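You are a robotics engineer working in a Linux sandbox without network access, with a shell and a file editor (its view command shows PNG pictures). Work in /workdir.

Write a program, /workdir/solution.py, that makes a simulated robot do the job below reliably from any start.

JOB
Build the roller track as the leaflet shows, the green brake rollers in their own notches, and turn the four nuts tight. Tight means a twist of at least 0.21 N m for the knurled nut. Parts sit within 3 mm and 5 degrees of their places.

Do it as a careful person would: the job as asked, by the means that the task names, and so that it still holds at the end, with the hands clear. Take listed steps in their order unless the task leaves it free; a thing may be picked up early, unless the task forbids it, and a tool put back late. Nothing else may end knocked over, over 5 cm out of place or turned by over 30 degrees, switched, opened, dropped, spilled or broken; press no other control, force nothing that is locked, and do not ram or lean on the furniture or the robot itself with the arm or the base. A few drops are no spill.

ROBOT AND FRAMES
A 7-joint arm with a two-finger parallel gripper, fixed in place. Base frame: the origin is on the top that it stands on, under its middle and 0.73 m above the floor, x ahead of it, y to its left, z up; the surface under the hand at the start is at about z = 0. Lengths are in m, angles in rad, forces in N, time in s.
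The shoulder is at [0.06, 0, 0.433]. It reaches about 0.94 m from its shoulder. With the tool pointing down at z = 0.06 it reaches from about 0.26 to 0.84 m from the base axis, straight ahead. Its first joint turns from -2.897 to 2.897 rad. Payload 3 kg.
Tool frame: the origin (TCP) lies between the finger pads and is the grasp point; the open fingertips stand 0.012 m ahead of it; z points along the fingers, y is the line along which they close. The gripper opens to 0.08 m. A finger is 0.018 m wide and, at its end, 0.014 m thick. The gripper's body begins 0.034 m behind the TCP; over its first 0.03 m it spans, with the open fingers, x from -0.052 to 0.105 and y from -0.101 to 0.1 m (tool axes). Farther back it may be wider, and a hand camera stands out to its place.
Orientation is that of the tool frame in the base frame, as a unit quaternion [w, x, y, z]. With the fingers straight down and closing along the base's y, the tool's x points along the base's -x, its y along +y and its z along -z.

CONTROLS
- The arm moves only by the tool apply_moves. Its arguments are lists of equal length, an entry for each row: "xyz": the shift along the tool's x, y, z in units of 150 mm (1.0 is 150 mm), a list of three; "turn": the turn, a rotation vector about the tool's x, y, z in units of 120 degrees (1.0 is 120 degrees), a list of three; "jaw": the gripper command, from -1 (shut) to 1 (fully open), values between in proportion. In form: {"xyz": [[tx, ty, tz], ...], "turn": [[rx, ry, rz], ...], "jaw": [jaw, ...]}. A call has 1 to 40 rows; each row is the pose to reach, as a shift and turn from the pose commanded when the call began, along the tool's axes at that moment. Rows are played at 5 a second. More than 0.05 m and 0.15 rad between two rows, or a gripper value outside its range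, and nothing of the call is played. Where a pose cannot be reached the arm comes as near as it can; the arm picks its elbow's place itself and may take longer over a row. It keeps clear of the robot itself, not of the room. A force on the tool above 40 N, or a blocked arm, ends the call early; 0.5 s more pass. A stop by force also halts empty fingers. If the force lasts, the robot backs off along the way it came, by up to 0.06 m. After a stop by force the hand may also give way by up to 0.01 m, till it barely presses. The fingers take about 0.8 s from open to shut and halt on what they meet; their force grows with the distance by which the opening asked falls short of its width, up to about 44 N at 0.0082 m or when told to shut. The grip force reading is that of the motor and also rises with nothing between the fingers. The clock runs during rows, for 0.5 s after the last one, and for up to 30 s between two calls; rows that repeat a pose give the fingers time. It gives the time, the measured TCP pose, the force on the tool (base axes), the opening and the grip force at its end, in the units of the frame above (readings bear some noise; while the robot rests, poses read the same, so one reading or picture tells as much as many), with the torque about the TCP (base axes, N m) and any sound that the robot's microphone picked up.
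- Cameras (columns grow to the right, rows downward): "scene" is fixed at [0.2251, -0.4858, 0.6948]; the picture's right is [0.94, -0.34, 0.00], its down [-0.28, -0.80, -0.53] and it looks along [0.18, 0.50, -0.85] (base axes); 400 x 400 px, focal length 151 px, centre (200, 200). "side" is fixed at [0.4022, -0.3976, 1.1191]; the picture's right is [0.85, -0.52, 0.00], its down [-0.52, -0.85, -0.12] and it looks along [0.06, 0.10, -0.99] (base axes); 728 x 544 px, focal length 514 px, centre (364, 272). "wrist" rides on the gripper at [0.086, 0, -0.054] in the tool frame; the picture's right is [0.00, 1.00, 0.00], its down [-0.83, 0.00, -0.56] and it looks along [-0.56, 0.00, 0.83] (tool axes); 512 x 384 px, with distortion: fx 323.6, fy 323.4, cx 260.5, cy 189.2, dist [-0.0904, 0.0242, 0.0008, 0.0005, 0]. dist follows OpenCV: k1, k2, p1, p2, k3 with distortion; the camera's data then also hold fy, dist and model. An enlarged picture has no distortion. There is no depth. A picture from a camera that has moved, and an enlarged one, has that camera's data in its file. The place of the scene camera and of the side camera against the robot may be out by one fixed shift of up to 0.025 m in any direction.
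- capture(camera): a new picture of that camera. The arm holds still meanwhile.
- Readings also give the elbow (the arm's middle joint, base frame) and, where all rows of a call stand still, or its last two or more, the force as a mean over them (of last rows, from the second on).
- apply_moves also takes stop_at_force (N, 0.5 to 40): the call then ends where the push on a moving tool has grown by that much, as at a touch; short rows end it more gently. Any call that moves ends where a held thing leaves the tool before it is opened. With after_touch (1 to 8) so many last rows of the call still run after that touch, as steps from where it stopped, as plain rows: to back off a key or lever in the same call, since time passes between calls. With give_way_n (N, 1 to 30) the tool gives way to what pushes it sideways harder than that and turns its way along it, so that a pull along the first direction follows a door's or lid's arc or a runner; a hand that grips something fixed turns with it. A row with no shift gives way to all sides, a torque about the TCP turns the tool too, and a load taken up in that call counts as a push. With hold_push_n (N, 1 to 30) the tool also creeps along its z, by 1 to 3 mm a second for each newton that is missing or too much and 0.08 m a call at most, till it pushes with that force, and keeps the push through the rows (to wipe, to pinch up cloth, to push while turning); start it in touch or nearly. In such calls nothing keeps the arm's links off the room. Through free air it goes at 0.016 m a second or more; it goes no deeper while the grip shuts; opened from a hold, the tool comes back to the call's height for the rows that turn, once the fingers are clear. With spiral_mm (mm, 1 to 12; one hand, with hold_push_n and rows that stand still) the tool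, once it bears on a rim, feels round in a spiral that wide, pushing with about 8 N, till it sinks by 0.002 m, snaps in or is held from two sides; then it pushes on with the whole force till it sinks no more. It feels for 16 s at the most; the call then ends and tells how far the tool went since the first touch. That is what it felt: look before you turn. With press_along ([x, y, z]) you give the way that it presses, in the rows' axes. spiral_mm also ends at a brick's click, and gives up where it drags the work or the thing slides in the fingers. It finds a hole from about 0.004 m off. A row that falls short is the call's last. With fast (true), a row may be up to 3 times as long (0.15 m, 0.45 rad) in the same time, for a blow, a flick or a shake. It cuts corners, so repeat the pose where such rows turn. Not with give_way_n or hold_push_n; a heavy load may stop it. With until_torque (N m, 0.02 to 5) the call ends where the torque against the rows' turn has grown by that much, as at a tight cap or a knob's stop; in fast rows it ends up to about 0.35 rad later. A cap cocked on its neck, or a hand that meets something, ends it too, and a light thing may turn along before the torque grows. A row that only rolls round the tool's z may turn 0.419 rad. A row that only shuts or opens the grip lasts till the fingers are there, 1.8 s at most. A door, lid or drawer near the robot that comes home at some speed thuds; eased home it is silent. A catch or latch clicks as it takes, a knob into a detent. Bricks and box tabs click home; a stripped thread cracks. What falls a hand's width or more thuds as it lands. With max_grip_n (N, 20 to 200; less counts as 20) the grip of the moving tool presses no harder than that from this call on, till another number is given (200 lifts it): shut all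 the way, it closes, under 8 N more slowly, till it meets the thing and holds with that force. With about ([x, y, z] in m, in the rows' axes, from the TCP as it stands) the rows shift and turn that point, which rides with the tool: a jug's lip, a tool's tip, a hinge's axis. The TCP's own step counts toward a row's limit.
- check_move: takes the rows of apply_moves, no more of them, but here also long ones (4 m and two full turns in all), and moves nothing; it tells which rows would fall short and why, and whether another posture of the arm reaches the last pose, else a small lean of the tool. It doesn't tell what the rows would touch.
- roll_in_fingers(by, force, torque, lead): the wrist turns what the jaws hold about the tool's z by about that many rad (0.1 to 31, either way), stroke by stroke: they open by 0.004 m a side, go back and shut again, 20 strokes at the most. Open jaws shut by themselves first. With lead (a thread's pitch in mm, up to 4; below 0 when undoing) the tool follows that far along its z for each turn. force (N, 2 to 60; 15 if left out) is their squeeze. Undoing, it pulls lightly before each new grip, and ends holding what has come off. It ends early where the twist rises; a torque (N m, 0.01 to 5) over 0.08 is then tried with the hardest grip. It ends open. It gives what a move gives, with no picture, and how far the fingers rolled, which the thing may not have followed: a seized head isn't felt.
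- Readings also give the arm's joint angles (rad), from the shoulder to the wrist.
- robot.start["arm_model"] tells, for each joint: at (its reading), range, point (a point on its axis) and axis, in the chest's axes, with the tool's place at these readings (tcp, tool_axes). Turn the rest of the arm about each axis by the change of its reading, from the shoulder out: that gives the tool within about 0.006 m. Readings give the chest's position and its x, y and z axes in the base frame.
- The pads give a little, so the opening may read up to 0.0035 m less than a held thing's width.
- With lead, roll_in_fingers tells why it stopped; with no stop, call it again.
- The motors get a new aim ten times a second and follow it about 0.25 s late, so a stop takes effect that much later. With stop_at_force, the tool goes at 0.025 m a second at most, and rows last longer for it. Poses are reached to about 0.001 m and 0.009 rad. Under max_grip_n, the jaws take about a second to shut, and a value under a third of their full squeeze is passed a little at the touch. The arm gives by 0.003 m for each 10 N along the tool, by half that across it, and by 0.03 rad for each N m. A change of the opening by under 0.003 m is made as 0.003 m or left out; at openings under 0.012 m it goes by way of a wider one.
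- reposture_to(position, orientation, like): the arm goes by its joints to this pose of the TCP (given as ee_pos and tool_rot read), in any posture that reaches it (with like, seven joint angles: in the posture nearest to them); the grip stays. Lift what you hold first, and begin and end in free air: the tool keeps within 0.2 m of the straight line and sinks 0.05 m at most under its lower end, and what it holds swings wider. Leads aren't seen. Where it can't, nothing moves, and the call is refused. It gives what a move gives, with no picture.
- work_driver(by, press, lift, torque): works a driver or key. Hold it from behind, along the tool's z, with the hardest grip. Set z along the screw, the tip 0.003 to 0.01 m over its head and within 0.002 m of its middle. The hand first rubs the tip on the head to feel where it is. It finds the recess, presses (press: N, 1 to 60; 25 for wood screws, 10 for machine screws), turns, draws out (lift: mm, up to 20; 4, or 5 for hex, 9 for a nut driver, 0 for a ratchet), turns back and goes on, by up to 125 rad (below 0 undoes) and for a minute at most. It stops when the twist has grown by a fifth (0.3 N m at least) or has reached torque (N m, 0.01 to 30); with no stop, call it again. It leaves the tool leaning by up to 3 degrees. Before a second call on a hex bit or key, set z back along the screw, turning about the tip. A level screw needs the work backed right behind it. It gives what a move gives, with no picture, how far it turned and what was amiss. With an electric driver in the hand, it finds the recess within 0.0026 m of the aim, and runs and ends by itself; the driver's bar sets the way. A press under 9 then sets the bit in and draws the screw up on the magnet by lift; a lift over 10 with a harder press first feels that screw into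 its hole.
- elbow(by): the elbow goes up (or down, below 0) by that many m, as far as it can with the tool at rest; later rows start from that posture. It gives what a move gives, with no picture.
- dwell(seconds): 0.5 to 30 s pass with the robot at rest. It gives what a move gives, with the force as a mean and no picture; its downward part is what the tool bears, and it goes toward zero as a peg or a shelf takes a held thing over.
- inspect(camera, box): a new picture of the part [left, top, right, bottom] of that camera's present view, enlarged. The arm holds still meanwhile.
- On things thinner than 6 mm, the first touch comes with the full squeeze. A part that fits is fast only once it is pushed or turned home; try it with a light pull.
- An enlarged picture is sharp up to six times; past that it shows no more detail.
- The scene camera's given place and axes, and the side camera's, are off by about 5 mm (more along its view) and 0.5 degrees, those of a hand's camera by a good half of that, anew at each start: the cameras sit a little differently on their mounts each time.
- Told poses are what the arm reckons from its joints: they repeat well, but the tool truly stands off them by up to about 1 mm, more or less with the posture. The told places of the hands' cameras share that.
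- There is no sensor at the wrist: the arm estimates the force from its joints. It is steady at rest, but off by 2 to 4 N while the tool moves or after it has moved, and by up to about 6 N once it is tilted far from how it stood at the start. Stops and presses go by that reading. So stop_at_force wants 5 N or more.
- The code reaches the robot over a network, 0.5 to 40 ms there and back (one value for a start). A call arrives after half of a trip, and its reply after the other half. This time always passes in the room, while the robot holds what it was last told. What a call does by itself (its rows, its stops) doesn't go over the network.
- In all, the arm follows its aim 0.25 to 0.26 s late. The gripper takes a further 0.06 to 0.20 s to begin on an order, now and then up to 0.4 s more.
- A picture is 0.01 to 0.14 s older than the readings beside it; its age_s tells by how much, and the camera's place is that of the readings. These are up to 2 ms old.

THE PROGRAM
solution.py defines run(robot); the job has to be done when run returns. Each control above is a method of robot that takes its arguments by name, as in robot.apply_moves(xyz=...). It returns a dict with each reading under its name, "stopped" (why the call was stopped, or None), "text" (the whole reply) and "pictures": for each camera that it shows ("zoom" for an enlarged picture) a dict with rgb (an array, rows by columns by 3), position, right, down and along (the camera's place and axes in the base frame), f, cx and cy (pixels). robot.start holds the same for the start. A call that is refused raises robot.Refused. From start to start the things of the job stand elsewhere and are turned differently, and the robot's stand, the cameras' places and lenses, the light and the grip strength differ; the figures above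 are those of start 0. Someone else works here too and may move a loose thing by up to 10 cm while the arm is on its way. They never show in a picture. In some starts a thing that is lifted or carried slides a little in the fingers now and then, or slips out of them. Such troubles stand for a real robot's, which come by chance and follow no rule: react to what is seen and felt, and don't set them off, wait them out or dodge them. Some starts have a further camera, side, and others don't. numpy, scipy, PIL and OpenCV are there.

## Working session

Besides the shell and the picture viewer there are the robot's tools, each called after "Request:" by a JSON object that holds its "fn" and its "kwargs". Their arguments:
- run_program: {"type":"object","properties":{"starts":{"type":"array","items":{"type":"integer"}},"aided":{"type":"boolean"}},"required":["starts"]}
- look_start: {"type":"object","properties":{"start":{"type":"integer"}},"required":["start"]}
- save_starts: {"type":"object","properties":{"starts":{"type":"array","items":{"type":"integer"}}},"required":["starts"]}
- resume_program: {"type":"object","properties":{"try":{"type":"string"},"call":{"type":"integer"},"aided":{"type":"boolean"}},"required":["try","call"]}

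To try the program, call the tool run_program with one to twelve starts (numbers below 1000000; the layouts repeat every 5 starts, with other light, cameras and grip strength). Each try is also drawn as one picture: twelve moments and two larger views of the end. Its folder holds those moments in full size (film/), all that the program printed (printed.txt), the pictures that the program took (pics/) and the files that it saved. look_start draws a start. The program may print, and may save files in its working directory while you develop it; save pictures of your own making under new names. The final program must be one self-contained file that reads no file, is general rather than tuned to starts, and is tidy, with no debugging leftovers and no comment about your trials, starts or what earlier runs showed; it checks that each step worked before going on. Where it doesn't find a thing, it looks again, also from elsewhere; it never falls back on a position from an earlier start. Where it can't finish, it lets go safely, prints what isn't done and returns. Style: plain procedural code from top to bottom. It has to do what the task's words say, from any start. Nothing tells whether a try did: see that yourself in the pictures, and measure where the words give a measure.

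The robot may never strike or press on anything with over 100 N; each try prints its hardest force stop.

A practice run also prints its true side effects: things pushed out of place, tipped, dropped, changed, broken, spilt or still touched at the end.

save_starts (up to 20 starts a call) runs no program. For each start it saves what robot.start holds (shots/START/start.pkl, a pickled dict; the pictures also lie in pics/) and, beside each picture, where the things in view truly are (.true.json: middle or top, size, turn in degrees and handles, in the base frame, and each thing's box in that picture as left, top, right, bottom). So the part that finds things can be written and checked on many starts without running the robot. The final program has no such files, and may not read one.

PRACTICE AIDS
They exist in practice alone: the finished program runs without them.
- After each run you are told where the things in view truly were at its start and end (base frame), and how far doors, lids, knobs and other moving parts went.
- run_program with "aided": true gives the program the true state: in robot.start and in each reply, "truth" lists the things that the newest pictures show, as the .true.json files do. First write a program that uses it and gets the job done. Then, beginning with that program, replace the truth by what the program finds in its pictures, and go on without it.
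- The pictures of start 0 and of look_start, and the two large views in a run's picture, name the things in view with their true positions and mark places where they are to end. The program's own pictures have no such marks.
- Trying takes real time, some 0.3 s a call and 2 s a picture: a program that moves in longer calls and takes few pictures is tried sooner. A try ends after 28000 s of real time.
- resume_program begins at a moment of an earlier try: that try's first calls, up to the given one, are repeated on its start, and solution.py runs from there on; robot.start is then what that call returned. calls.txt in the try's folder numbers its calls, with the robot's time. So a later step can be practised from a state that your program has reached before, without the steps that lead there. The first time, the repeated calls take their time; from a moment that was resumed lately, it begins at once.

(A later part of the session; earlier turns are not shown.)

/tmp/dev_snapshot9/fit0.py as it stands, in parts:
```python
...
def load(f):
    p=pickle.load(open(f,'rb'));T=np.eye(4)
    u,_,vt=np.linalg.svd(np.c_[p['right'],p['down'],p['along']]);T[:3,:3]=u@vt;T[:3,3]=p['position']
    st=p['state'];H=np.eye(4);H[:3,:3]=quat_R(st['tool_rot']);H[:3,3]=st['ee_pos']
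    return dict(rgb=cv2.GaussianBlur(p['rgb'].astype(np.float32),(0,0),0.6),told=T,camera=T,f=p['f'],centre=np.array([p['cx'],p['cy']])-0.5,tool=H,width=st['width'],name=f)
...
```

View /workdir/v/ev065.png

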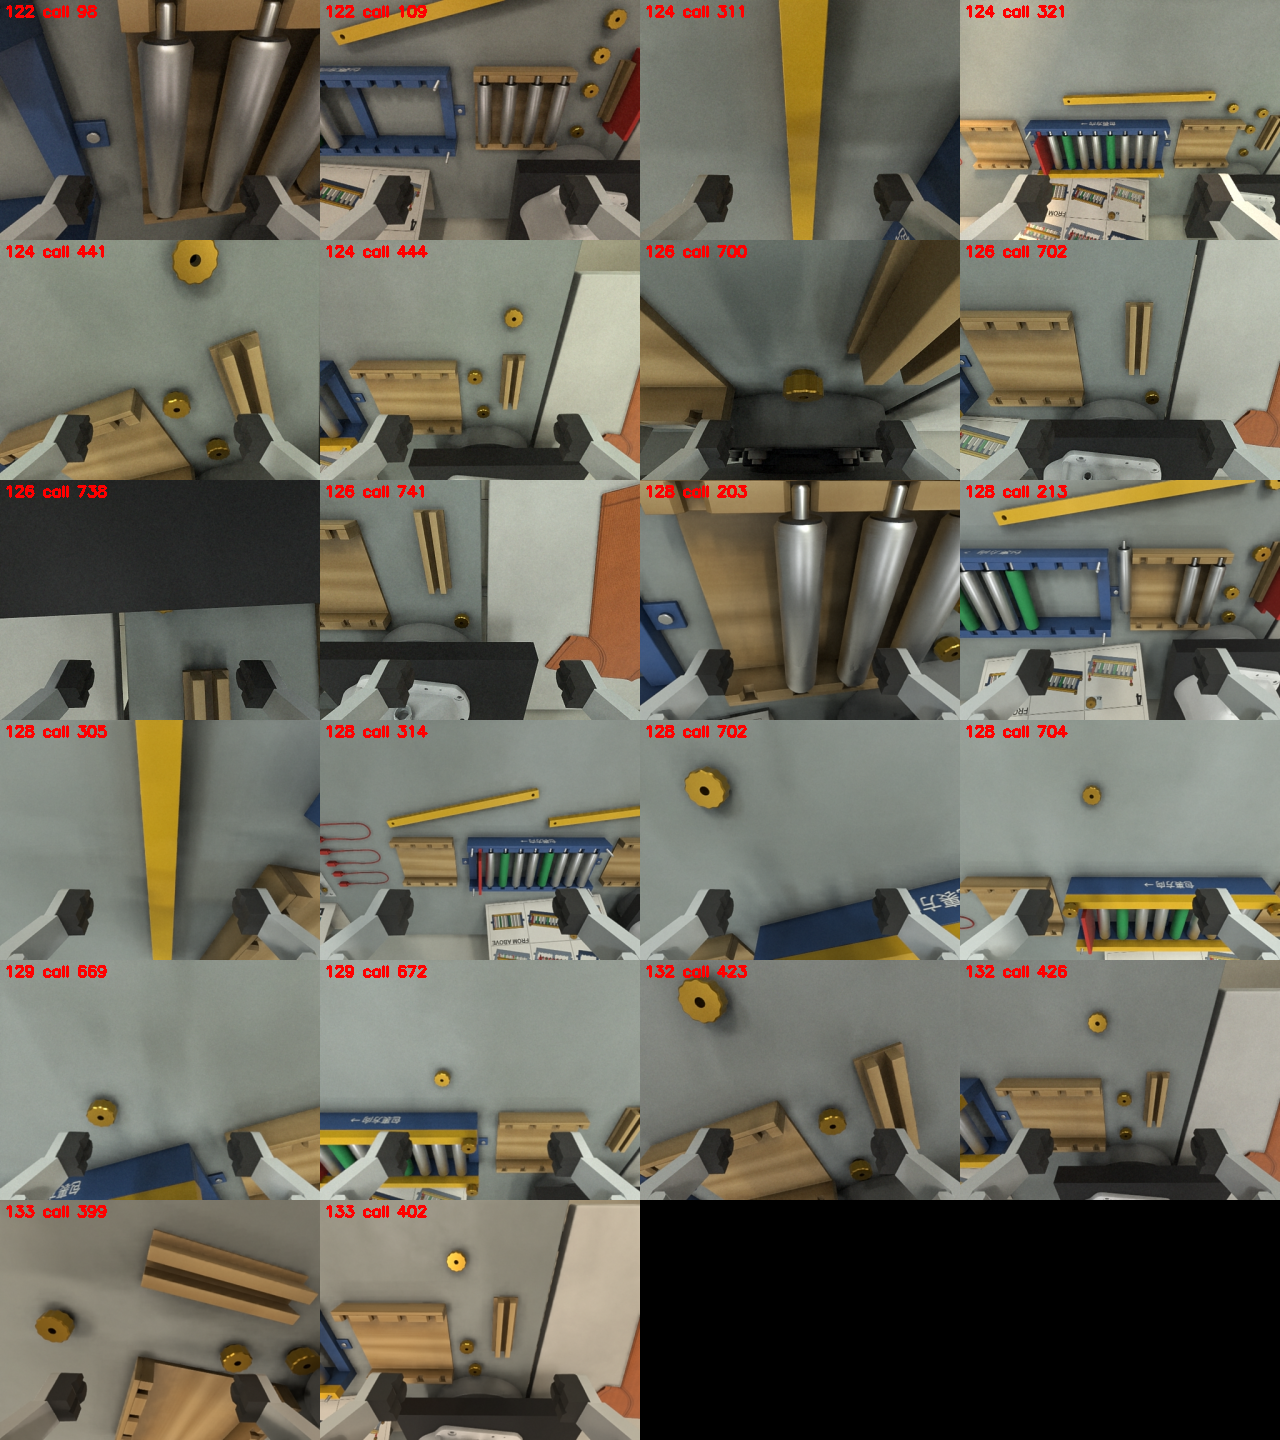

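```bash
cd /workdir; python3 - <<'E'
import glob,os,cv2,json,numpy as np
r='runs/065_start126'
calls=[l.split() for l in open(r+'/calls.txt')]
insp=[int(c[0]) for c in calls if c[3]=='inspect']
fs=sorted(glob.glob(r+'/pics/*zoom*.png'))
tiles=[]
for k,f in enumerate(fs):
    if 690<=insp[k]<=806:
        j=json.load(open(f[:-3]+'json'))
        nxt=calls[insp[k]:insp[k+1]-1]
        print(insp[k],calls[insp[k]-1][1],np.round(j['position'],3),np.round(j['along'],2),'then',''.join(c[3][0] for c in nxt))
        im=cv2.resize(cv2.imread(f),(256,192),interpolation=cv2.INTER_AREA); cv2.putText(im,str(insp[k]),(4,16),0,0.5,(0,0,255),2); tiles.append(im)
while len(tiles)%5: tiles.append(np.zeros_like(tiles[0]))
cv2.imwrite('v/ev126.png',np.vstack([np.hstack(tiles[i:i+5]) for i in range(0,len(tiles),5)]))
E
```

```text
690 1037.8 [-0.13  -0.318  0.191] [-0.    0.56 -0.83] then aaaaaaaar
700 1050.5 [-0.003 -0.274  0.054] [-0.    0.89 -0.45] then a
702 1056.6 [-0.023 -0.393  0.276] [ 0.    0.56 -0.83] then a
704 1058.2 [-0.131 -0.314  0.188] [ 0.    0.56 -0.83] then a
706 1059.5 [-0.184 -0.257  0.188] [ 0.    0.56 -0.83] then ccccccccccccccccccccccaccca
734 1109.6 [-0.206 -0.217  0.187] [-0.01  0.56 -0.83] then a
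736 1110.4 [-0.077 -0.111  0.139] [ 0.01  0.   -1.  ] then a
738 1116.5 [-0.077 -0.13   0.168] [-0.01 -0.   -1.  ] then ar
741 1129.3 [-0.119 -0.35   0.276] [ 0.    0.56 -0.83] then a
743 1130.9 [-0.125 -0.329  0.2  ] [ 0.    0.56 -0.83] then aaaaaa
750 1136.7 [-0.18  -0.272  0.2  ] [ 0.    0.56 -0.83] then ccccccccccccccccccccccccacccccccca
785 1183.9 [-0.238 -0.266  0.194] [-0.03  0.57 -0.82] then a
787 1184.7 [-0.078 -0.119  0.143] [-0.    0.1  -0.99] then aaaaaacaaaaaaaaa
804 1209.1 [-0.078 -0.142  0.168] [-0.    0.1  -0.99] then a
806 1214.3 [ 0.372 -0.582  0.276] [ 0.    0.56 -0.83] then a
```

View /workdir/v/ev126.png

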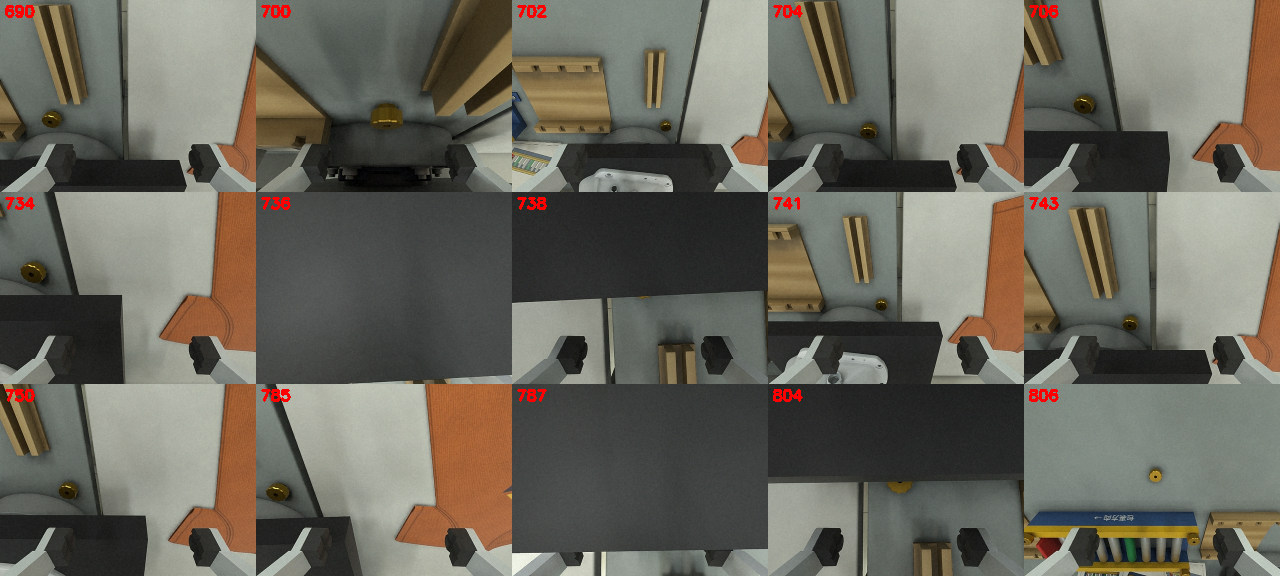

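```bash
cd /workdir; python3 - <<'E'
import glob,os,json,numpy as np
for s,ns in [(122,[131]),(124,[357,487]),(126,[753,792]),(128,[239,348,756]),(129,[724]),(132,[468]),(133,[443])]:
    r=f'runs/065_start{s}'
    calls=[l.split() for l in open(r+'/calls.txt')]
    idx=[i for i,c in enumerate(calls) if c[3]=='inspect']
    fs=sorted(glob.glob(r+'/pics/*zoom*.json'))
    nums=[int(os.path.basename(f)[:3]) for f in fs]
    print(s,'lines',len(calls),'last no',calls[-1][0],'inspects',len(idx),'pics',len(fs))
    for n in ns:
        k=nums.index(n)
        for j in range(k-3,k+1):
            J=json.load(open(fs[j]))
            print('   ',calls[idx[j]][0],calls[idx[j]][1],np.round(J['position'],3),'then',''.join(c[3][0] for c in calls[idx[j]+1:idx[j+1]]))
        print()
E
```

```text
122 lines 828 last no 828 inspects 83 pics 83
    93 164.2 [ 0.525 -0.292  0.124] then a
    95 167.1 [ 0.254 -0.333  0.206] then ca
    98 173.0 [ 0.224 -0.296  0.118] then aaaaaaaaaa
    109 185.1 [ 0.213 -0.412  0.335] then a

124 lines 836 last no 836 inspects 90 pics 90
    306 387.9 [ 0.388 -0.124  0.147] then a
    308 392.3 [ 0.078 -0.465  0.248] then ca
    311 395.1 [ 0.235 -0.406  0.107] then aaaaaaaaa
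    321 408.8 [ 0.409 -0.607  0.453] then a

    436 637.7 [-0.03  -0.381  0.188] then ca
    439 640.6 [-0.026 -0.403  0.105] then a
    441 641.5 [-0.024 -0.402  0.14 ] then ar
    444 645.4 [ 0.011 -0.488  0.275] then a

126 lines 945 last no 945 inspects 89 pics 89
    687 1034.1 [ 0.665 -0.374  0.162] then ca
    690 1037.8 [-0.13  -0.318  0.191] then aaaaaaaar
    700 1050.5 [-0.003 -0.274  0.054] then a
    702 1056.6 [-0.023 -0.393  0.276] then a

    734 1109.6 [-0.206 -0.217  0.187] then a
    736 1110.4 [-0.077 -0.111  0.139] then a
    738 1116.5 [-0.077 -0.13   0.168] then ar
    741 1129.3 [-0.119 -0.35   0.276] then a

128 lines 843 last no 843 inspects 94 pics 94
    198 224.8 [ 0.44  -0.292  0.124] then a
    200 227.4 [ 0.215 -0.352  0.206] then ca
    203 232.0 [ 0.177 -0.296  0.117] then aaaaaaaar
    213 244.5 [ 0.251 -0.414  0.336] then a

    299 401.2 [ 0.547 -0.332  0.228] then a
    301 404.3 [ 0.459 -0.493  0.248] then cae
    305 408.2 [ 0.639 -0.4    0.107] then aaaaaaaa
    314 420.6 [ 0.632 -0.601  0.453] then a

    697 1108.2 [ 0.508 -0.489  0.207] then ca
    700 1127.3 [ 0.535 -0.498  0.105] then a
    702 1128.1 [ 0.533 -0.498  0.14 ] then a
    704 1129.9 [ 0.566 -0.585  0.276] then a

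129 lines 819 last no 819 inspects 85 pics 85
    664 995.4 [ 0.206 -0.459  0.185] then ca
    667 1013.4 [ 0.23  -0.484  0.104] then a
    669 1014.2 [ 0.228 -0.483  0.14 ] then ar
    672 1017.5 [ 0.263 -0.569  0.276] then a

132 lines 819 last no 819 inspects 84 pics 84
    418 575.9 [-0.022 -0.38   0.189] then ca
    421 579.8 [-0.018 -0.399  0.105] then a
    423 580.7 [-0.018 -0.399  0.14 ] then ar
    426 584.6 [ 0.017 -0.487  0.276] then ar

133 lines 799 last no 799 inspects 84 pics 84
    394 572.4 [-0.051 -0.363  0.19 ] then ca
    397 576.8 [-0.088 -0.314  0.103] then a
    399 577.6 [-0.087 -0.312  0.14 ] then ar
    402 582.4 [-0.007 -0.458  0.277] then a
```

```bash
cd /workdir; python3 - <<'E'
import glob,os,cv2,json,numpy as np
r='runs/065_start126'
fs=sorted(glob.glob(r+'/pics/*zoom*.png'),key=lambda f:int(os.path.basename(f).split('_')[0]))
tiles=[]
for f in fs:
    j=json.load(open(f[:-3]+'json')); p=np.array(j['position'])
    if not(p[0]<0 and p[1]>-0.36 and int(os.path.basename(f).split('_')[0])>740): continue
    im=cv2.imread(f); R=np.array([j['right'],j['down'],j['along']])
    for y,z,c in ((-0.124,0.105,(0,0,255)),(-0.124,0.06,(0,255,255)),(-0.134,0.1,(0,255,0))):
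        P=(np.c_[np.linspace(-0.22,0.159,200),np.full(200,y),np.full(200,z)]-p)@R.T
        for q in P[P[:,2]>0.01]:
            u=j['f']*q[:2]/q[2]+(j['cx'],j['cy'])
            if np.abs(u).max()<2000: cv2.circle(im,(int(u[0]),int(u[1])),2,c,-1)
    cv2.putText(im,str(p.round(3)),(4,20),0,0.6,(255,255,0),2)
    tiles.append(cv2.resize(im,(384,288),interpolation=cv2.INTER_AREA))
print(len(tiles)); tiles=[tiles[i] for i in (0,2,4,5,6,-2)]
cv2.imwrite('v/stand.png',np.vstack([np.hstack(tiles[i:i+3]) for i in (0,3)]))
E
```

```text
12
```

View /workdir/v/stand.png

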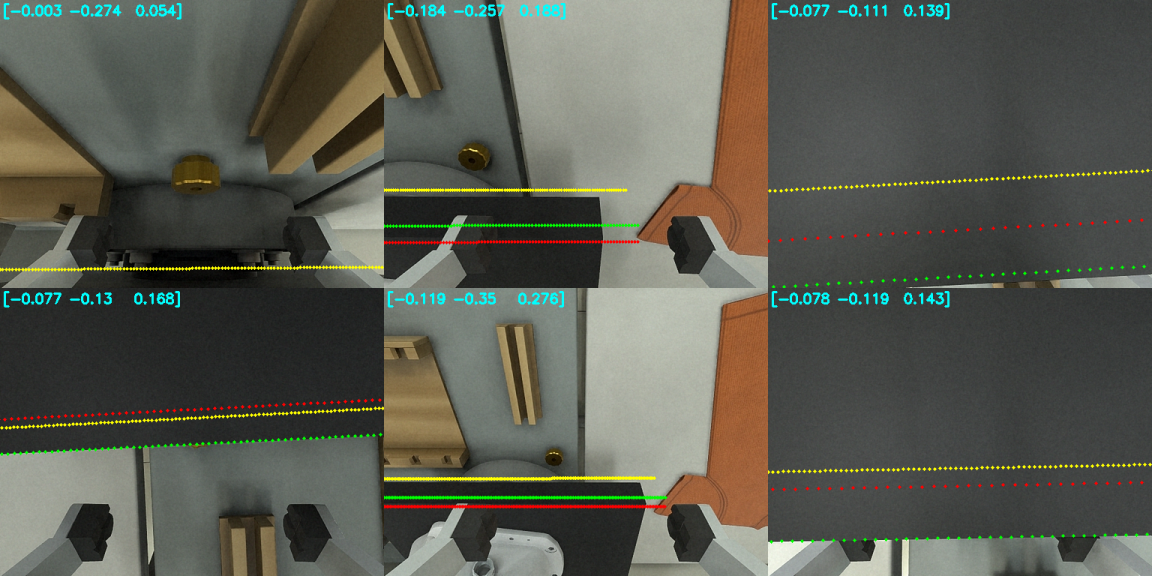

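```bash
cd /workdir; md5sum solution.py
```

```text
fdfcf0814d4e3357291d034e93fcb16f  solution.py
```

Request:
{"fn": "run_program", "kwargs": {"starts": [134,135,136,137,138,139,140,141,142,143,146,148]}}

```text
start 134: the program ran to its end; ended at 1443 s after 957 calls; force stops 0; side effects: none; picture: runs/066_start134/film.png
truly, at the start (base frame, m): steel roller middle [0.213, -0.208, 0.026], turned 0.0 degrees; steel roller middle [0.783, -0.208, 0.026], turned 0.0 degrees; steel roller middle [0.121, -0.208, 0.026], turned 0.0 degrees; green brake roller middle [0.829, -0.208, 0.026], turned 0.0 degrees; steel roller middle [0.737, -0.208, 0.026], turned 0.0 degrees; steel roller middle [0.075, -0.208, 0.026], turned 0.0 degrees; green brake roller middle [0.875, -0.208, 0.026], turned 0.0 degrees; steel roller middle [0.167, -0.208, 0.026], turned 0.0 degrees; end stop middle [-0.045, -0.25, 0.038], turned 0.0 degrees; guide rail middle [0.321, -0.403, 0.009], turned 2.0 degrees; guide rail middle [0.726, -0.335, 0.009], turned 4.0 degrees; knurled nut middle [0.011, -0.324, 0.009], turned -121.0 degrees; knurled nut middle [0.101, -0.341, 0.009], turned -99.0 degrees; knurled nut middle [0.024, -0.266, 0.009], turned -79.0 degrees; knurled nut middle [0.008, -0.17, 0.009], turned -89.0 degrees; track leaflet middle [0.53, 0.041, 0.133], turned -9.0 degrees
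truly, at the end (base frame, m): steel roller middle [0.483, -0.204, 0.036], turned 0.0 degrees; steel roller middle [0.525, -0.205, 0.036], turned 0.0 degrees; steel roller middle [0.357, -0.206, 0.036], turned 0.0 degrees; green brake roller middle [0.567, -0.207, 0.036], turned 0.0 degrees; steel roller middle [0.61, -0.206, 0.036], turned 0.0 degrees; steel roller middle [0.315, -0.205, 0.036], turned 0.0 degrees; green brake roller middle [0.441, -0.206, 0.036], turned 0.0 degrees; steel roller middle [0.4, -0.206, 0.036], turned 0.0 degrees; end stop middle [0.639, -0.205, 0.048], turned 0.0 degrees; guide rail middle [0.475, -0.286, 0.054], turned 0.0 degrees; guide rail middle [0.476, -0.124, 0.054], turned 0.0 degrees; knurled nut middle [0.289, -0.124, 0.071], turned -125.0 degrees; knurled nut middle [0.289, -0.286, 0.071], turned -116.0 degrees; knurled nut middle [0.661, -0.286, 0.071], turned -38.0 degrees; knurled nut middle [0.661, -0.124, 0.071], turned -165.0 degrees; track leaflet middle [0.53, 0.041, 0.133], turned -9.0 degrees
The track is built and its nuts are tight.

start 135: the program ran to its end; ended at 1279 s after 830 calls; force stops 0; side effects: none; picture: runs/066_start135/film.png
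truly, at the start (base frame, m): steel roller middle [0.213, -0.208, 0.026], turned 0.0 degrees; steel roller middle [0.783, -0.208, 0.026], turned 0.0 degrees; steel roller middle [0.121, -0.208, 0.026], turned 0.0 degrees; green brake roller middle [0.829, -0.208, 0.026], turned 0.0 degrees; steel roller middle [0.737, -0.208, 0.026], turned 0.0 degrees; steel roller middle [0.075, -0.208, 0.026], turned 0.0 degrees; green brake roller middle [0.875, -0.208, 0.026], turned 0.0 degrees; steel roller middle [0.167, -0.208, 0.026], turned 0.0 degrees; end stop middle [-0.045, -0.25, 0.038], turned 0.0 degrees; guide rail middle [0.331, -0.405, 0.009], turned 6.0 degrees; guide rail middle [0.637, -0.343, 0.009], turned -1.0 degrees; knurled nut middle [-0.02, -0.379, 0.009], turned -91.0 degrees; knurled nut middle [0.08, -0.354, 0.009], turned -57.0 degrees; knurled nut middle [0.024, -0.289, 0.009], turned -117.0 degrees; knurled nut middle [0.006, -0.226, 0.009], turned -89.0 degrees
truly, at the end (base frame, m): steel roller middle [0.483, -0.204, 0.037], turned 0.0 degrees; steel roller middle [0.526, -0.204, 0.036], turned 0.0 degrees; steel roller middle [0.358, -0.206, 0.036], turned 0.0 degrees; green brake roller middle [0.568, -0.205, 0.036], turned 0.0 degrees; steel roller middle [0.61, -0.206, 0.036], turned 0.0 degrees; steel roller middle [0.315, -0.205, 0.036], turned 0.0 degrees; green brake roller middle [0.441, -0.205, 0.036], turned 0.0 degrees; steel roller middle [0.4, -0.205, 0.036], turned 0.0 degrees; end stop middle [0.639, -0.204, 0.048], turned 0.0 degrees; guide rail middle [0.475, -0.286, 0.054], turned 0.0 degrees; guide rail middle [0.475, -0.124, 0.054], turned 0.0 degrees; knurled nut middle [0.661, -0.286, 0.071], turned -97.0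 degrees; knurled nut middle [0.289, -0.286, 0.071], turned -63.0 degrees; knurled nut middle [0.289, -0.124, 0.071], turned -100.0 degrees; knurled nut middle [0.661, -0.124, 0.071], turned -61.0 degrees; track leaflet middle [0.439, 0.022, 0.133], turned -1.0 degrees
The track is built and its nuts are tight.

start 136: the program ran to its end; ended at 1573 s after 1063 calls; force stops 0; side effects: none; picture: runs/066_start136/film.png
truly, at the start (base frame, m): steel roller middle [0.213, -0.208, 0.026], turned 0.0 degrees; steel roller middle [0.783, -0.208, 0.026], turned 0.0 degrees; steel roller middle [0.121, -0.208, 0.026], turned 0.0 degrees; green brake roller middle [0.829, -0.208, 0.026], turned 0.0 degrees; steel roller middle [0.737, -0.208, 0.026], turned 0.0 degrees; steel roller middle [0.075, -0.208, 0.026], turned 0.0 degrees; green brake roller middle [0.875, -0.208, 0.026], turned 0.0 degrees; steel roller middle [0.167, -0.208, 0.026], turned 0.0 degrees; end stop middle [-0.045, -0.25, 0.038], turned 0.0 degrees; guide rail middle [0.377, -0.415, 0.009], turned 1.0 degrees; guide rail middle [0.644, -0.357, 0.009], turned 5.0 degrees; knurled nut middle [0.155, -0.348, 0.009], turned -115.0 degrees; knurled nut middle [0.067, -0.37, 0.009], turned -63.0 degrees; knurled nut middle [0.021, -0.286, 0.009], turned -83.0 degrees; knurled nut middle [-0.002, -0.151, 0.009], turned -66.0 degrees
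truly, at the end (base frame, m): steel roller middle [0.483, -0.205, 0.036], turned 0.0 degrees; steel roller middle [0.525, -0.205, 0.037], turned 0.0 degrees; steel roller middle [0.357, -0.206, 0.036], turned 0.0 degrees; green brake roller middle [0.567, -0.205, 0.036], turned 0.0 degrees; steel roller middle [0.61, -0.206, 0.036], turned 0.0 degrees; steel roller middle [0.315, -0.204, 0.036], turned 0.0 degrees; green brake roller middle [0.441, -0.205, 0.036], turned 0.0 degrees; steel roller middle [0.4, -0.205, 0.036], turned 0.0 degrees; end stop middle [0.639, -0.205, 0.048], turned 0.0 degrees; guide rail middle [0.476, -0.287, 0.054], turned 0.0 degrees; guide rail middle [0.475, -0.124, 0.054], turned 0.0 degrees; knurled nut middle [0.289, -0.286, 0.071], turned -117.0 degrees; knurled nut middle [0.289, -0.124, 0.071], turned -77.0 degrees; knurled nut middle [0.661, -0.286, 0.071], turned -78.0 degrees; knurled nut middle [0.661, -0.124, 0.071], turned -163.0 degrees; track leaflet middle [0.419, 0.028, 0.133], turned -5.0 degrees
The track is built and its nuts are tight.

start 137: the program ran to its end; ended at 1348 s after 824 calls; force stops 0; side effects: none; picture: runs/066_start137/film.png
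truly, at the start (base frame, m): steel roller middle [0.213, -0.208, 0.026], turned 0.0 degrees; steel roller middle [0.783, -0.208, 0.026], turned 0.0 degrees; steel roller middle [0.121, -0.208, 0.026], turned 0.0 degrees; green brake roller middle [0.829, -0.208, 0.026], turned 0.0 degrees; steel roller middle [0.737, -0.208, 0.026], turned 0.0 degrees; steel roller middle [0.075, -0.208, 0.026], turned 0.0 degrees; green brake roller middle [0.875, -0.208, 0.026], turned 0.0 degrees; steel roller middle [0.167, -0.208, 0.026], turned 0.0 degrees; end stop middle [-0.045, -0.25, 0.038], turned 0.0 degrees; guide rail middle [0.256, -0.392, 0.009], turned 13.0 degrees; guide rail middle [0.726, -0.342, 0.009], turned -2.0 degrees; knurled nut middle [0.018, -0.32, 0.009], turned -85.0 degrees; knurled nut middle [0.015, -0.374, 0.009], turned -110.0 degrees; knurled nut middle [0.015, -0.255, 0.009], turned -73.0 degrees; knurled nut middle [0.011, -0.156, 0.009], turned -111.0 degrees
truly, at the end (base frame, m): steel roller middle [0.484, -0.205, 0.036], turned 0.0 degrees; steel roller middle [0.525, -0.205, 0.036], turned 0.0 degrees; steel roller middle [0.357, -0.205, 0.036], turned 0.0 degrees; green brake roller middle [0.567, -0.204, 0.036], turned 0.0 degrees; steel roller middle [0.609, -0.205, 0.036], turned 0.0 degrees; steel roller middle [0.315, -0.204, 0.036], turned 0.0 degrees; green brake roller middle [0.441, -0.205, 0.036], turned 0.0 degrees; steel roller middle [0.399, -0.206, 0.036], turned 0.0 degrees; end stop middle [0.639, -0.206, 0.048], turned 0.0 degrees; guide rail middle [0.475, -0.286, 0.054], turned 0.0 degrees; guide rail middle [0.475, -0.124, 0.054], turned 0.0 degrees; knurled nut middle [0.289, -0.124, 0.071], turned -101.0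 degrees; knurled nut middle [0.289, -0.286, 0.071], turned -113.0 degrees; knurled nut middle [0.661, -0.286, 0.071], turned -64.0 degrees; knurled nut middle [0.661, -0.124, 0.071], turned 160.0 degrees; track leaflet middle [0.572, 0.057, 0.133], turned -5.0 degrees
The track is built and its nuts are tight.

start 138: the program ran to its end; ended at 1280 s after 805 calls; force stops 1, the hardest at 40 N; side effects: none; picture: runs/066_start138/film.png
truly, at the start (base frame, m): steel roller middle [0.213, -0.208, 0.026], turned 0.0 degrees; steel roller middle [0.783, -0.208, 0.026], turned 0.0 degrees; steel roller middle [0.121, -0.208, 0.026], turned 0.0 degrees; green brake roller middle [0.829, -0.208, 0.026], turned 0.0 degrees; steel roller middle [0.737, -0.208, 0.026], turned 0.0 degrees; steel roller middle [0.075, -0.208, 0.026], turned 0.0 degrees; green brake roller middle [0.875, -0.208, 0.026], turned 0.0 degrees; steel roller middle [0.167, -0.208, 0.026], turned 0.0 degrees; end stop middle [-0.045, -0.25, 0.038], turned 0.0 degrees; guide rail middle [0.254, -0.381, 0.009], turned 9.0 degrees; guide rail middle [0.689, -0.389, 0.009], turned 13.0 degrees; knurled nut middle [0.02, -0.406, 0.009], turned -85.0 degrees; knurled nut middle [-0.005, -0.29, 0.009], turned -92.0 degrees; knurled nut middle [0.023, -0.207, 0.009], turned -111.0 degrees; knurled nut middle [0.009, -0.142, 0.009], turned -52.0 degrees; track leaflet middle [0.399, 0.074, 0.133], turned 8.0 degrees
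truly, at the end (base frame, m): steel roller middle [0.483, -0.205, 0.037], turned 0.0 degrees; steel roller middle [0.525, -0.205, 0.036], turned 0.0 degrees; steel roller middle [0.358, -0.207, 0.036], turned 0.0 degrees; green brake roller middle [0.567, -0.204, 0.037], turned 0.0 degrees; steel roller middle [0.609, -0.205, 0.036], turned 0.0 degrees; steel roller middle [0.316, -0.205, 0.036], turned 0.0 degrees; green brake roller middle [0.442, -0.206, 0.036], turned 0.0 degrees; steel roller middle [0.399, -0.205, 0.037], turned 0.0 degrees; end stop middle [0.639, -0.204, 0.048], turned 0.0 degrees; guide rail middle [0.476, -0.286, 0.054], turned 0.0 degrees; guide rail middle [0.475, -0.124, 0.054], turned 0.0 degrees; knurled nut middle [0.289, -0.286, 0.071], turned -98.0 degrees; knurled nut middle [0.289, -0.124, 0.071], turned -61.0 degrees; knurled nut middle [0.661, -0.286, 0.071], turned -152.0 degrees; knurled nut middle [0.661, -0.124, 0.071], turned 22.0 degrees; track leaflet middle [0.399, 0.074, 0.133], turned 8.0 degrees
The track is built and its nuts are tight.

start 139: the program ran to its end; ended at 1266 s after 818 calls; force stops 0; side effects: none; picture: runs/066_start139/film.png
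truly, at the start (base frame, m): steel roller middle [0.213, -0.208, 0.026], turned 0.0 degrees; steel roller middle [0.783, -0.208, 0.026], turned 0.0 degrees; steel roller middle [0.121, -0.208, 0.026], turned 0.0 degrees; green brake roller middle [0.829, -0.208, 0.026], turned 0.0 degrees; steel roller middle [0.737, -0.208, 0.026], turned 0.0 degrees; steel roller middle [0.075, -0.208, 0.026], turned 0.0 degrees; green brake roller middle [0.875, -0.208, 0.026], turned 0.0 degrees; steel roller middle [0.167, -0.208, 0.026], turned 0.0 degrees; end stop middle [-0.045, -0.25, 0.038], turned 0.0 degrees; guide rail middle [0.321, -0.403, 0.009], turned 2.0 degrees; guide rail middle [0.726, -0.335, 0.009], turned 4.0 degrees; knurled nut middle [0.011, -0.324, 0.009], turned -121.0 degrees; knurled nut middle [0.101, -0.341, 0.009], turned -99.0 degrees; knurled nut middle [0.024, -0.266, 0.009], turned -79.0 degrees; knurled nut middle [0.008, -0.17, 0.009], turned -89.0 degrees; track leaflet middle [0.53, 0.041, 0.133], turned -9.0 degrees
truly, at the end (base frame, m): steel roller middle [0.483, -0.205, 0.037], turned 0.0 degrees; steel roller middle [0.525, -0.205, 0.036], turned 0.0 degrees; steel roller middle [0.357, -0.207, 0.036], turned 0.0 degrees; green brake roller middle [0.567, -0.205, 0.036], turned 0.0 degrees; steel roller middle [0.61, -0.205, 0.036], turned 0.0 degrees; steel roller middle [0.315, -0.204, 0.036], turned 0.0 degrees; green brake roller middle [0.441, -0.206, 0.037], turned 0.0 degrees; steel roller middle [0.399, -0.205, 0.036], turned 0.0 degrees; end stop middle [0.639, -0.205, 0.048], turned 0.0 degrees; guide rail middle [0.476, -0.287, 0.054], turned 0.0 degrees; guide rail middle [0.475, -0.124, 0.054], turned 0.0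 degrees; knurled nut middle [0.289, -0.124, 0.071], turned -123.0 degrees; knurled nut middle [0.289, -0.286, 0.071], turned -100.0 degrees; knurled nut middle [0.661, -0.286, 0.071], turned -40.0 degrees; knurled nut middle [0.661, -0.124, 0.071], turned -164.0 degrees; track leaflet middle [0.53, 0.041, 0.133], turned -9.0 degrees
The track is built and its nuts are tight.

start 140: the program ran to its end; ended at 1269 s after 828 calls; force stops 0; side effects: none; picture: runs/066_start140/film.png
truly, at the start (base frame, m): steel roller middle [0.213, -0.208, 0.026], turned 0.0 degrees; steel roller middle [0.783, -0.208, 0.026], turned 0.0 degrees; steel roller middle [0.121, -0.208, 0.026], turned 0.0 degrees; green brake roller middle [0.829, -0.208, 0.026], turned 0.0 degrees; steel roller middle [0.737, -0.208, 0.026], turned 0.0 degrees; steel roller middle [0.075, -0.208, 0.026], turned 0.0 degrees; green brake roller middle [0.875, -0.208, 0.026], turned 0.0 degrees; steel roller middle [0.167, -0.208, 0.026], turned 0.0 degrees; end stop middle [-0.045, -0.25, 0.038], turned 0.0 degrees; guide rail middle [0.331, -0.405, 0.009], turned 6.0 degrees; guide rail middle [0.637, -0.343, 0.009], turned -1.0 degrees; knurled nut middle [-0.02, -0.379, 0.009], turned -91.0 degrees; knurled nut middle [0.08, -0.354, 0.009], turned -57.0 degrees; knurled nut middle [0.024, -0.289, 0.009], turned -117.0 degrees; knurled nut middle [0.006, -0.226, 0.009], turned -89.0 degrees
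truly, at the end (base frame, m): steel roller middle [0.483, -0.205, 0.036], turned 0.0 degrees; steel roller middle [0.525, -0.205, 0.036], turned 0.0 degrees; steel roller middle [0.357, -0.204, 0.036], turned 0.0 degrees; green brake roller middle [0.567, -0.204, 0.036], turned 0.0 degrees; steel roller middle [0.609, -0.205, 0.036], turned 0.0 degrees; steel roller middle [0.315, -0.204, 0.036], turned 0.0 degrees; green brake roller middle [0.441, -0.205, 0.036], turned 0.0 degrees; steel roller middle [0.399, -0.204, 0.036], turned 0.0 degrees; end stop middle [0.639, -0.205, 0.048], turned 0.0 degrees; guide rail middle [0.475, -0.287, 0.054], turned 0.0 degrees; guide rail middle [0.475, -0.125, 0.054], turned 0.0 degrees; knurled nut middle [0.661, -0.286, 0.071], turned -95.0 degrees; knurled nut middle [0.289, -0.286, 0.071], turned -61.0 degrees; knurled nut middle [0.289, -0.124, 0.071], turned -98.0 degrees; knurled nut middle [0.661, -0.124, 0.071], turned -63.0 degrees; track leaflet middle [0.439, 0.022, 0.133], turned -1.0 degrees
The track is built and its nuts are tight.

start 141: the program ran to its end; ended at 1241 s after 801 calls; force stops 2, the hardest at 40 N; side effects: none; picture: runs/066_start141/film.png
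truly, at the start (base frame, m): steel roller middle [0.213, -0.208, 0.026], turned 0.0 degrees; steel roller middle [0.783, -0.208, 0.026], turned 0.0 degrees; steel roller middle [0.121, -0.208, 0.026], turned 0.0 degrees; green brake roller middle [0.829, -0.208, 0.026], turned 0.0 degrees; steel roller middle [0.737, -0.208, 0.026], turned 0.0 degrees; steel roller middle [0.075, -0.208, 0.026], turned 0.0 degrees; green brake roller middle [0.875, -0.208, 0.026], turned 0.0 degrees; steel roller middle [0.167, -0.208, 0.026], turned 0.0 degrees; end stop middle [-0.045, -0.25, 0.038], turned 0.0 degrees; guide rail middle [0.377, -0.415, 0.009], turned 1.0 degrees; guide rail middle [0.644, -0.357, 0.009], turned 5.0 degrees; knurled nut middle [0.155, -0.348, 0.009], turned -115.0 degrees; knurled nut middle [0.067, -0.37, 0.009], turned -63.0 degrees; knurled nut middle [0.021, -0.286, 0.009], turned -83.0 degrees; knurled nut middle [-0.002, -0.151, 0.009], turned -66.0 degrees; track leaflet middle [0.419, 0.027, 0.133], turned -5.0 degrees
truly, at the end (base frame, m): steel roller middle [0.484, -0.205, 0.036], turned 0.0 degrees; steel roller middle [0.526, -0.204, 0.036], turned 0.0 degrees; steel roller middle [0.358, -0.206, 0.036], turned 0.0 degrees; green brake roller middle [0.568, -0.204, 0.036], turned 0.0 degrees; steel roller middle [0.61, -0.204, 0.036], turned 0.0 degrees; steel roller middle [0.315, -0.206, 0.036], turned 0.0 degrees; green brake roller middle [0.442, -0.204, 0.036], turned 0.0 degrees; steel roller middle [0.399, -0.205, 0.037], turned 0.0 degrees; end stop middle [0.639, -0.205, 0.048], turned 0.0 degrees; guide rail middle [0.474, -0.286, 0.054], turned 0.0 degrees; guide rail middle [0.476, -0.124, 0.054], turned 0.0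 degrees; knurled nut middle [0.289, -0.286, 0.071], turned -130.0 degrees; knurled nut middle [0.289, -0.124, 0.071], turned -76.0 degrees; knurled nut middle [0.661, -0.286, 0.071], turned -80.0 degrees; knurled nut middle [0.661, -0.124, 0.071], turned -173.0 degrees; track leaflet middle [0.419, 0.028, 0.133], turned -5.0 degrees
The track is built and its nuts are tight.

start 142: the program ran to its end; ended at 1337 s after 881 calls; force stops 0; side effects: none; picture: runs/066_start142/film.png
truly, at the start (base frame, m): steel roller middle [0.213, -0.208, 0.026], turned 0.0 degrees; steel roller middle [0.783, -0.208, 0.026], turned 0.0 degrees; steel roller middle [0.121, -0.208, 0.026], turned 0.0 degrees; green brake roller middle [0.829, -0.208, 0.026], turned 0.0 degrees; steel roller middle [0.737, -0.208, 0.026], turned 0.0 degrees; steel roller middle [0.075, -0.208, 0.026], turned 0.0 degrees; green brake roller middle [0.875, -0.208, 0.026], turned 0.0 degrees; steel roller middle [0.167, -0.208, 0.026], turned 0.0 degrees; end stop middle [-0.045, -0.25, 0.038], turned 0.0 degrees; guide rail middle [0.256, -0.392, 0.009], turned 13.0 degrees; guide rail middle [0.726, -0.342, 0.009], turned -2.0 degrees; knurled nut middle [0.018, -0.32, 0.009], turned -85.0 degrees; knurled nut middle [0.015, -0.374, 0.009], turned -110.0 degrees; knurled nut middle [0.015, -0.255, 0.009], turned -73.0 degrees; knurled nut middle [0.011, -0.156, 0.009], turned -111.0 degrees; track leaflet middle [0.572, 0.057, 0.133], turned -5.0 degrees
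truly, at the end (base frame, m): steel roller middle [0.483, -0.203, 0.037], turned 0.0 degrees; steel roller middle [0.525, -0.205, 0.036], turned 0.0 degrees; steel roller middle [0.358, -0.206, 0.036], turned 0.0 degrees; green brake roller middle [0.568, -0.206, 0.036], turned 0.0 degrees; steel roller middle [0.609, -0.207, 0.037], turned 0.0 degrees; steel roller middle [0.316, -0.204, 0.036], turned 0.0 degrees; green brake roller middle [0.441, -0.207, 0.037], turned 0.0 degrees; steel roller middle [0.399, -0.204, 0.037], turned 0.0 degrees; end stop middle [0.639, -0.204, 0.048], turned 0.0 degrees; guide rail middle [0.476, -0.286, 0.054], turned 0.0 degrees; guide rail middle [0.475, -0.124, 0.054], turned 0.0 degrees; knurled nut middle [0.289, -0.124, 0.071], turned -95.0 degrees; knurled nut middle [0.289, -0.286, 0.071], turned -112.0 degrees; knurled nut middle [0.661, -0.286, 0.071], turned -95.0 degrees; knurled nut middle [0.661, -0.124, 0.071], turned 170.0 degrees; track leaflet middle [0.572, 0.057, 0.133], turned -5.0 degrees
The track is built and its nuts are tight.

start 143: the program ran to its end; ended at 1253 s after 800 calls; force stops 0; side effects: none; picture: runs/066_start143/film.png
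truly, at the start (base frame, m): steel roller middle [0.213, -0.208, 0.026], turned 0.0 degrees; steel roller middle [0.783, -0.208, 0.026], turned 0.0 degrees; steel roller middle [0.121, -0.208, 0.026], turned 0.0 degrees; green brake roller middle [0.829, -0.208, 0.026], turned 0.0 degrees; steel roller middle [0.737, -0.208, 0.026], turned 0.0 degrees; steel roller middle [0.075, -0.208, 0.026], turned 0.0 degrees; green brake roller middle [0.875, -0.208, 0.026], turned 0.0 degrees; steel roller middle [0.167, -0.208, 0.026], turned 0.0 degrees; end stop middle [-0.045, -0.25, 0.038], turned 0.0 degrees; guide rail middle [0.254, -0.381, 0.009], turned 9.0 degrees; guide rail middle [0.689, -0.389, 0.009], turned 13.0 degrees; knurled nut middle [0.02, -0.406, 0.009], turned -85.0 degrees; knurled nut middle [-0.005, -0.29, 0.009], turned -92.0 degrees; knurled nut middle [0.023, -0.207, 0.009], turned -111.0 degrees; knurled nut middle [0.009, -0.142, 0.009], turned -52.0 degrees
truly, at the end (base frame, m): steel roller middle [0.483, -0.204, 0.037], turned 0.0 degrees; steel roller middle [0.525, -0.205, 0.037], turned 0.0 degrees; steel roller middle [0.357, -0.204, 0.036], turned 0.0 degrees; green brake roller middle [0.567, -0.204, 0.036], turned 0.0 degrees; steel roller middle [0.609, -0.206, 0.037], turned 0.0 degrees; steel roller middle [0.315, -0.205, 0.036], turned 0.0 degrees; green brake roller middle [0.442, -0.205, 0.036], turned 0.0 degrees; steel roller middle [0.4, -0.205, 0.036], turned 0.0 degrees; end stop middle [0.639, -0.204, 0.048], turned 0.0 degrees; guide rail middle [0.475, -0.286, 0.054], turned 0.0 degrees; guide rail middle [0.476, -0.124, 0.054], turned 0.0 degrees; knurled nut middle [0.289, -0.286, 0.071], turned -104.0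 degrees; knurled nut middle [0.289, -0.124, 0.071], turned -55.0 degrees; knurled nut middle [0.661, -0.286, 0.071], turned -149.0 degrees; knurled nut middle [0.661, -0.124, 0.071], turned 22.0 degrees; track leaflet middle [0.399, 0.074, 0.133], turned 8.0 degrees
The track is built and its nuts are tight.

start 146: the program ran to its end; ended at 1457 s after 866 calls; force stops 0; side effects: none; picture: runs/066_start146/film.png
truly, at the start (base frame, m): steel roller middle [0.213, -0.208, 0.026], turned 0.0 degrees; steel roller middle [0.783, -0.208, 0.026], turned 0.0 degrees; steel roller middle [0.121, -0.208, 0.026], turned 0.0 degrees; green brake roller middle [0.829, -0.208, 0.026], turned 0.0 degrees; steel roller middle [0.737, -0.208, 0.026], turned 0.0 degrees; steel roller middle [0.075, -0.208, 0.026], turned 0.0 degrees; green brake roller middle [0.875, -0.208, 0.026], turned 0.0 degrees; steel roller middle [0.167, -0.208, 0.026], turned 0.0 degrees; end stop middle [-0.045, -0.25, 0.038], turned 0.0 degrees; guide rail middle [0.377, -0.415, 0.009], turned 1.0 degrees; guide rail middle [0.644, -0.357, 0.009], turned 5.0 degrees; knurled nut middle [0.155, -0.348, 0.009], turned -115.0 degrees; knurled nut middle [0.067, -0.37, 0.009], turned -63.0 degrees; knurled nut middle [0.021, -0.286, 0.009], turned -83.0 degrees; knurled nut middle [-0.002, -0.151, 0.009], turned -66.0 degrees
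truly, at the end (base frame, m): steel roller middle [0.483, -0.205, 0.036], turned 0.0 degrees; steel roller middle [0.525, -0.204, 0.037], turned 0.0 degrees; steel roller middle [0.357, -0.205, 0.037], turned 180.0 degrees; green brake roller middle [0.567, -0.204, 0.037], turned 0.0 degrees; steel roller middle [0.609, -0.205, 0.036], turned 0.0 degrees; steel roller middle [0.315, -0.205, 0.036], turned 0.0 degrees; green brake roller middle [0.441, -0.205, 0.036], turned 0.0 degrees; steel roller middle [0.4, -0.204, 0.036], turned 0.0 degrees; end stop middle [0.639, -0.206, 0.048], turned 0.0 degrees; guide rail middle [0.475, -0.286, 0.054], turned 0.0 degrees; guide rail middle [0.474, -0.124, 0.054], turned 0.0 degrees; knurled nut middle [0.289, -0.286, 0.071], turned -126.0 degrees; knurled nut middle [0.289, -0.124, 0.071], turned -50.0 degrees; knurled nut middle [0.661, -0.286, 0.071], turned -75.0 degrees; knurled nut middle [0.661, -0.124, 0.071], turned -162.0 degrees; track leaflet middle [0.419, 0.028, 0.133], turned -5.0 degrees
The track is built and its nuts are tight.

start 148: the program ran to its end; ended at 1508 s after 891 calls; force stops 1, the hardest at 40 N; side effects: none; picture: runs/066_start148/film.png
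truly, at the start (base frame, m): steel roller middle [0.213, -0.208, 0.026], turned 0.0 degrees; steel roller middle [0.783, -0.208, 0.026], turned 0.0 degrees; steel roller middle [0.121, -0.208, 0.026], turned 0.0 degrees; green brake roller middle [0.829, -0.208, 0.026], turned 0.0 degrees; steel roller middle [0.737, -0.208, 0.026], turned 0.0 degrees; steel roller middle [0.075, -0.208, 0.026], turned 0.0 degrees; green brake roller middle [0.875, -0.208, 0.026], turned 0.0 degrees; steel roller middle [0.167, -0.208, 0.026], turned 0.0 degrees; end stop middle [-0.045, -0.25, 0.038], turned 0.0 degrees; guide rail middle [0.254, -0.381, 0.009], turned 9.0 degrees; guide rail middle [0.689, -0.389, 0.009], turned 13.0 degrees; knurled nut middle [0.02, -0.406, 0.009], turned -85.0 degrees; knurled nut middle [-0.005, -0.29, 0.009], turned -92.0 degrees; knurled nut middle [0.023, -0.207, 0.009], turned -111.0 degrees; knurled nut middle [0.009, -0.142, 0.009], turned -52.0 degrees; track leaflet middle [0.399, 0.074, 0.133], turned 8.0 degrees
truly, at the end (base frame, m): steel roller middle [0.484, -0.204, 0.036], turned 0.0 degrees; steel roller middle [0.525, -0.205, 0.036], turned 0.0 degrees; steel roller middle [0.358, -0.205, 0.036], turned 180.0 degrees; green brake roller middle [0.567, -0.207, 0.036], turned 0.0 degrees; steel roller middle [0.61, -0.203, 0.036], turned 0.0 degrees; steel roller middle [0.315, -0.205, 0.036], turned 0.0 degrees; green brake roller middle [0.441, -0.205, 0.037], turned 0.0 degrees; steel roller middle [0.4, -0.205, 0.036], turned 0.0 degrees; end stop middle [0.639, -0.206, 0.048], turned 0.0 degrees; guide rail middle [0.474, -0.287, 0.054], turned 0.0 degrees; guide rail middle [0.475, -0.124, 0.054], turned 0.0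 degrees; knurled nut middle [0.289, -0.286, 0.071], turned -105.0 degrees; knurled nut middle [0.289, -0.124, 0.071], turned -64.0 degrees; knurled nut middle [0.661, -0.286, 0.071], turned -122.0 degrees; knurled nut middle [0.661, -0.124, 0.071], turned 12.0 degrees; track leaflet middle [0.399, 0.074, 0.133], turned 8.0 degrees
The track is built and its nuts are tight.
```

```bash
cd /workdir && md5sum solution.py && wc -l solution.py && ls -d runs/066_* && d=$(ls -d runs/066_* | head -1) && ls $d && head -30 $d/calls.txt && ls $d/pics | head -20 && cat $d/printed.txt
```

```text
fdfcf0814d4e3357291d034e93fcb16f  solution.py
1586 solution.py
runs/066_start134
runs/066_start135
runs/066_start136
runs/066_start137
runs/066_start138
runs/066_start139
runs/066_start140
runs/066_start141
runs/066_start142
runs/066_start143
runs/066_start146
runs/066_start148
calls.txt
film
film.png
pics
printed.txt
solution.py
1 0.1 s inspect
2 3.9 s apply_moves
3 3.9 s inspect
4 8.6 s apply_moves
5 8.6 s inspect
6 10.8 s apply_moves
7 10.8 s inspect
8 14.2 s apply_moves
9 14.2 s inspect
10 16.6 s apply_moves
11 16.6 s inspect
12 22.6 s apply_moves
13 23.8 s reposture_to
14 23.8 s inspect
15 23.9 s inspect
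16 24.1 s inspect
17 27.3 s apply_moves
18 27.3 s inspect
19 37.1 s apply_moves
20 37.1 s inspect
21 48.1 s apply_moves
22 49.8 s reposture_to
23 49.8 s inspect
24 62.0 s apply_moves
25 63.1 s reposture_to
26 63.1 s inspect
27 78.5 s apply_moves
28 78.5 s inspect
29 84.0 s check_move
30 85.7 s apply_moves
000_scene.json
000_scene.png
000_side.json
000_side.png
000_wrist.json
000_wrist.png
001_zoom.json
001_zoom.png
003_zoom.json
003_zoom.png
006_zoom.json
006_zoom.png
008_zoom.json
008_zoom.png
011_zoom.json
011_zoom.png
013_zoom.json
013_zoom.png
017_zoom.json
017_zoom.png
The track is built and its nuts are tight.
```

```bash
cd /workdir && grep -nE "open\(|pickle|np\.load|imwrite|imread|truth|print\(" solution.py | head -30
```

```text
1586:    print('Not done: ' + ', '.join(undone) if undone else 'The track is built and its nuts are tight.')
```

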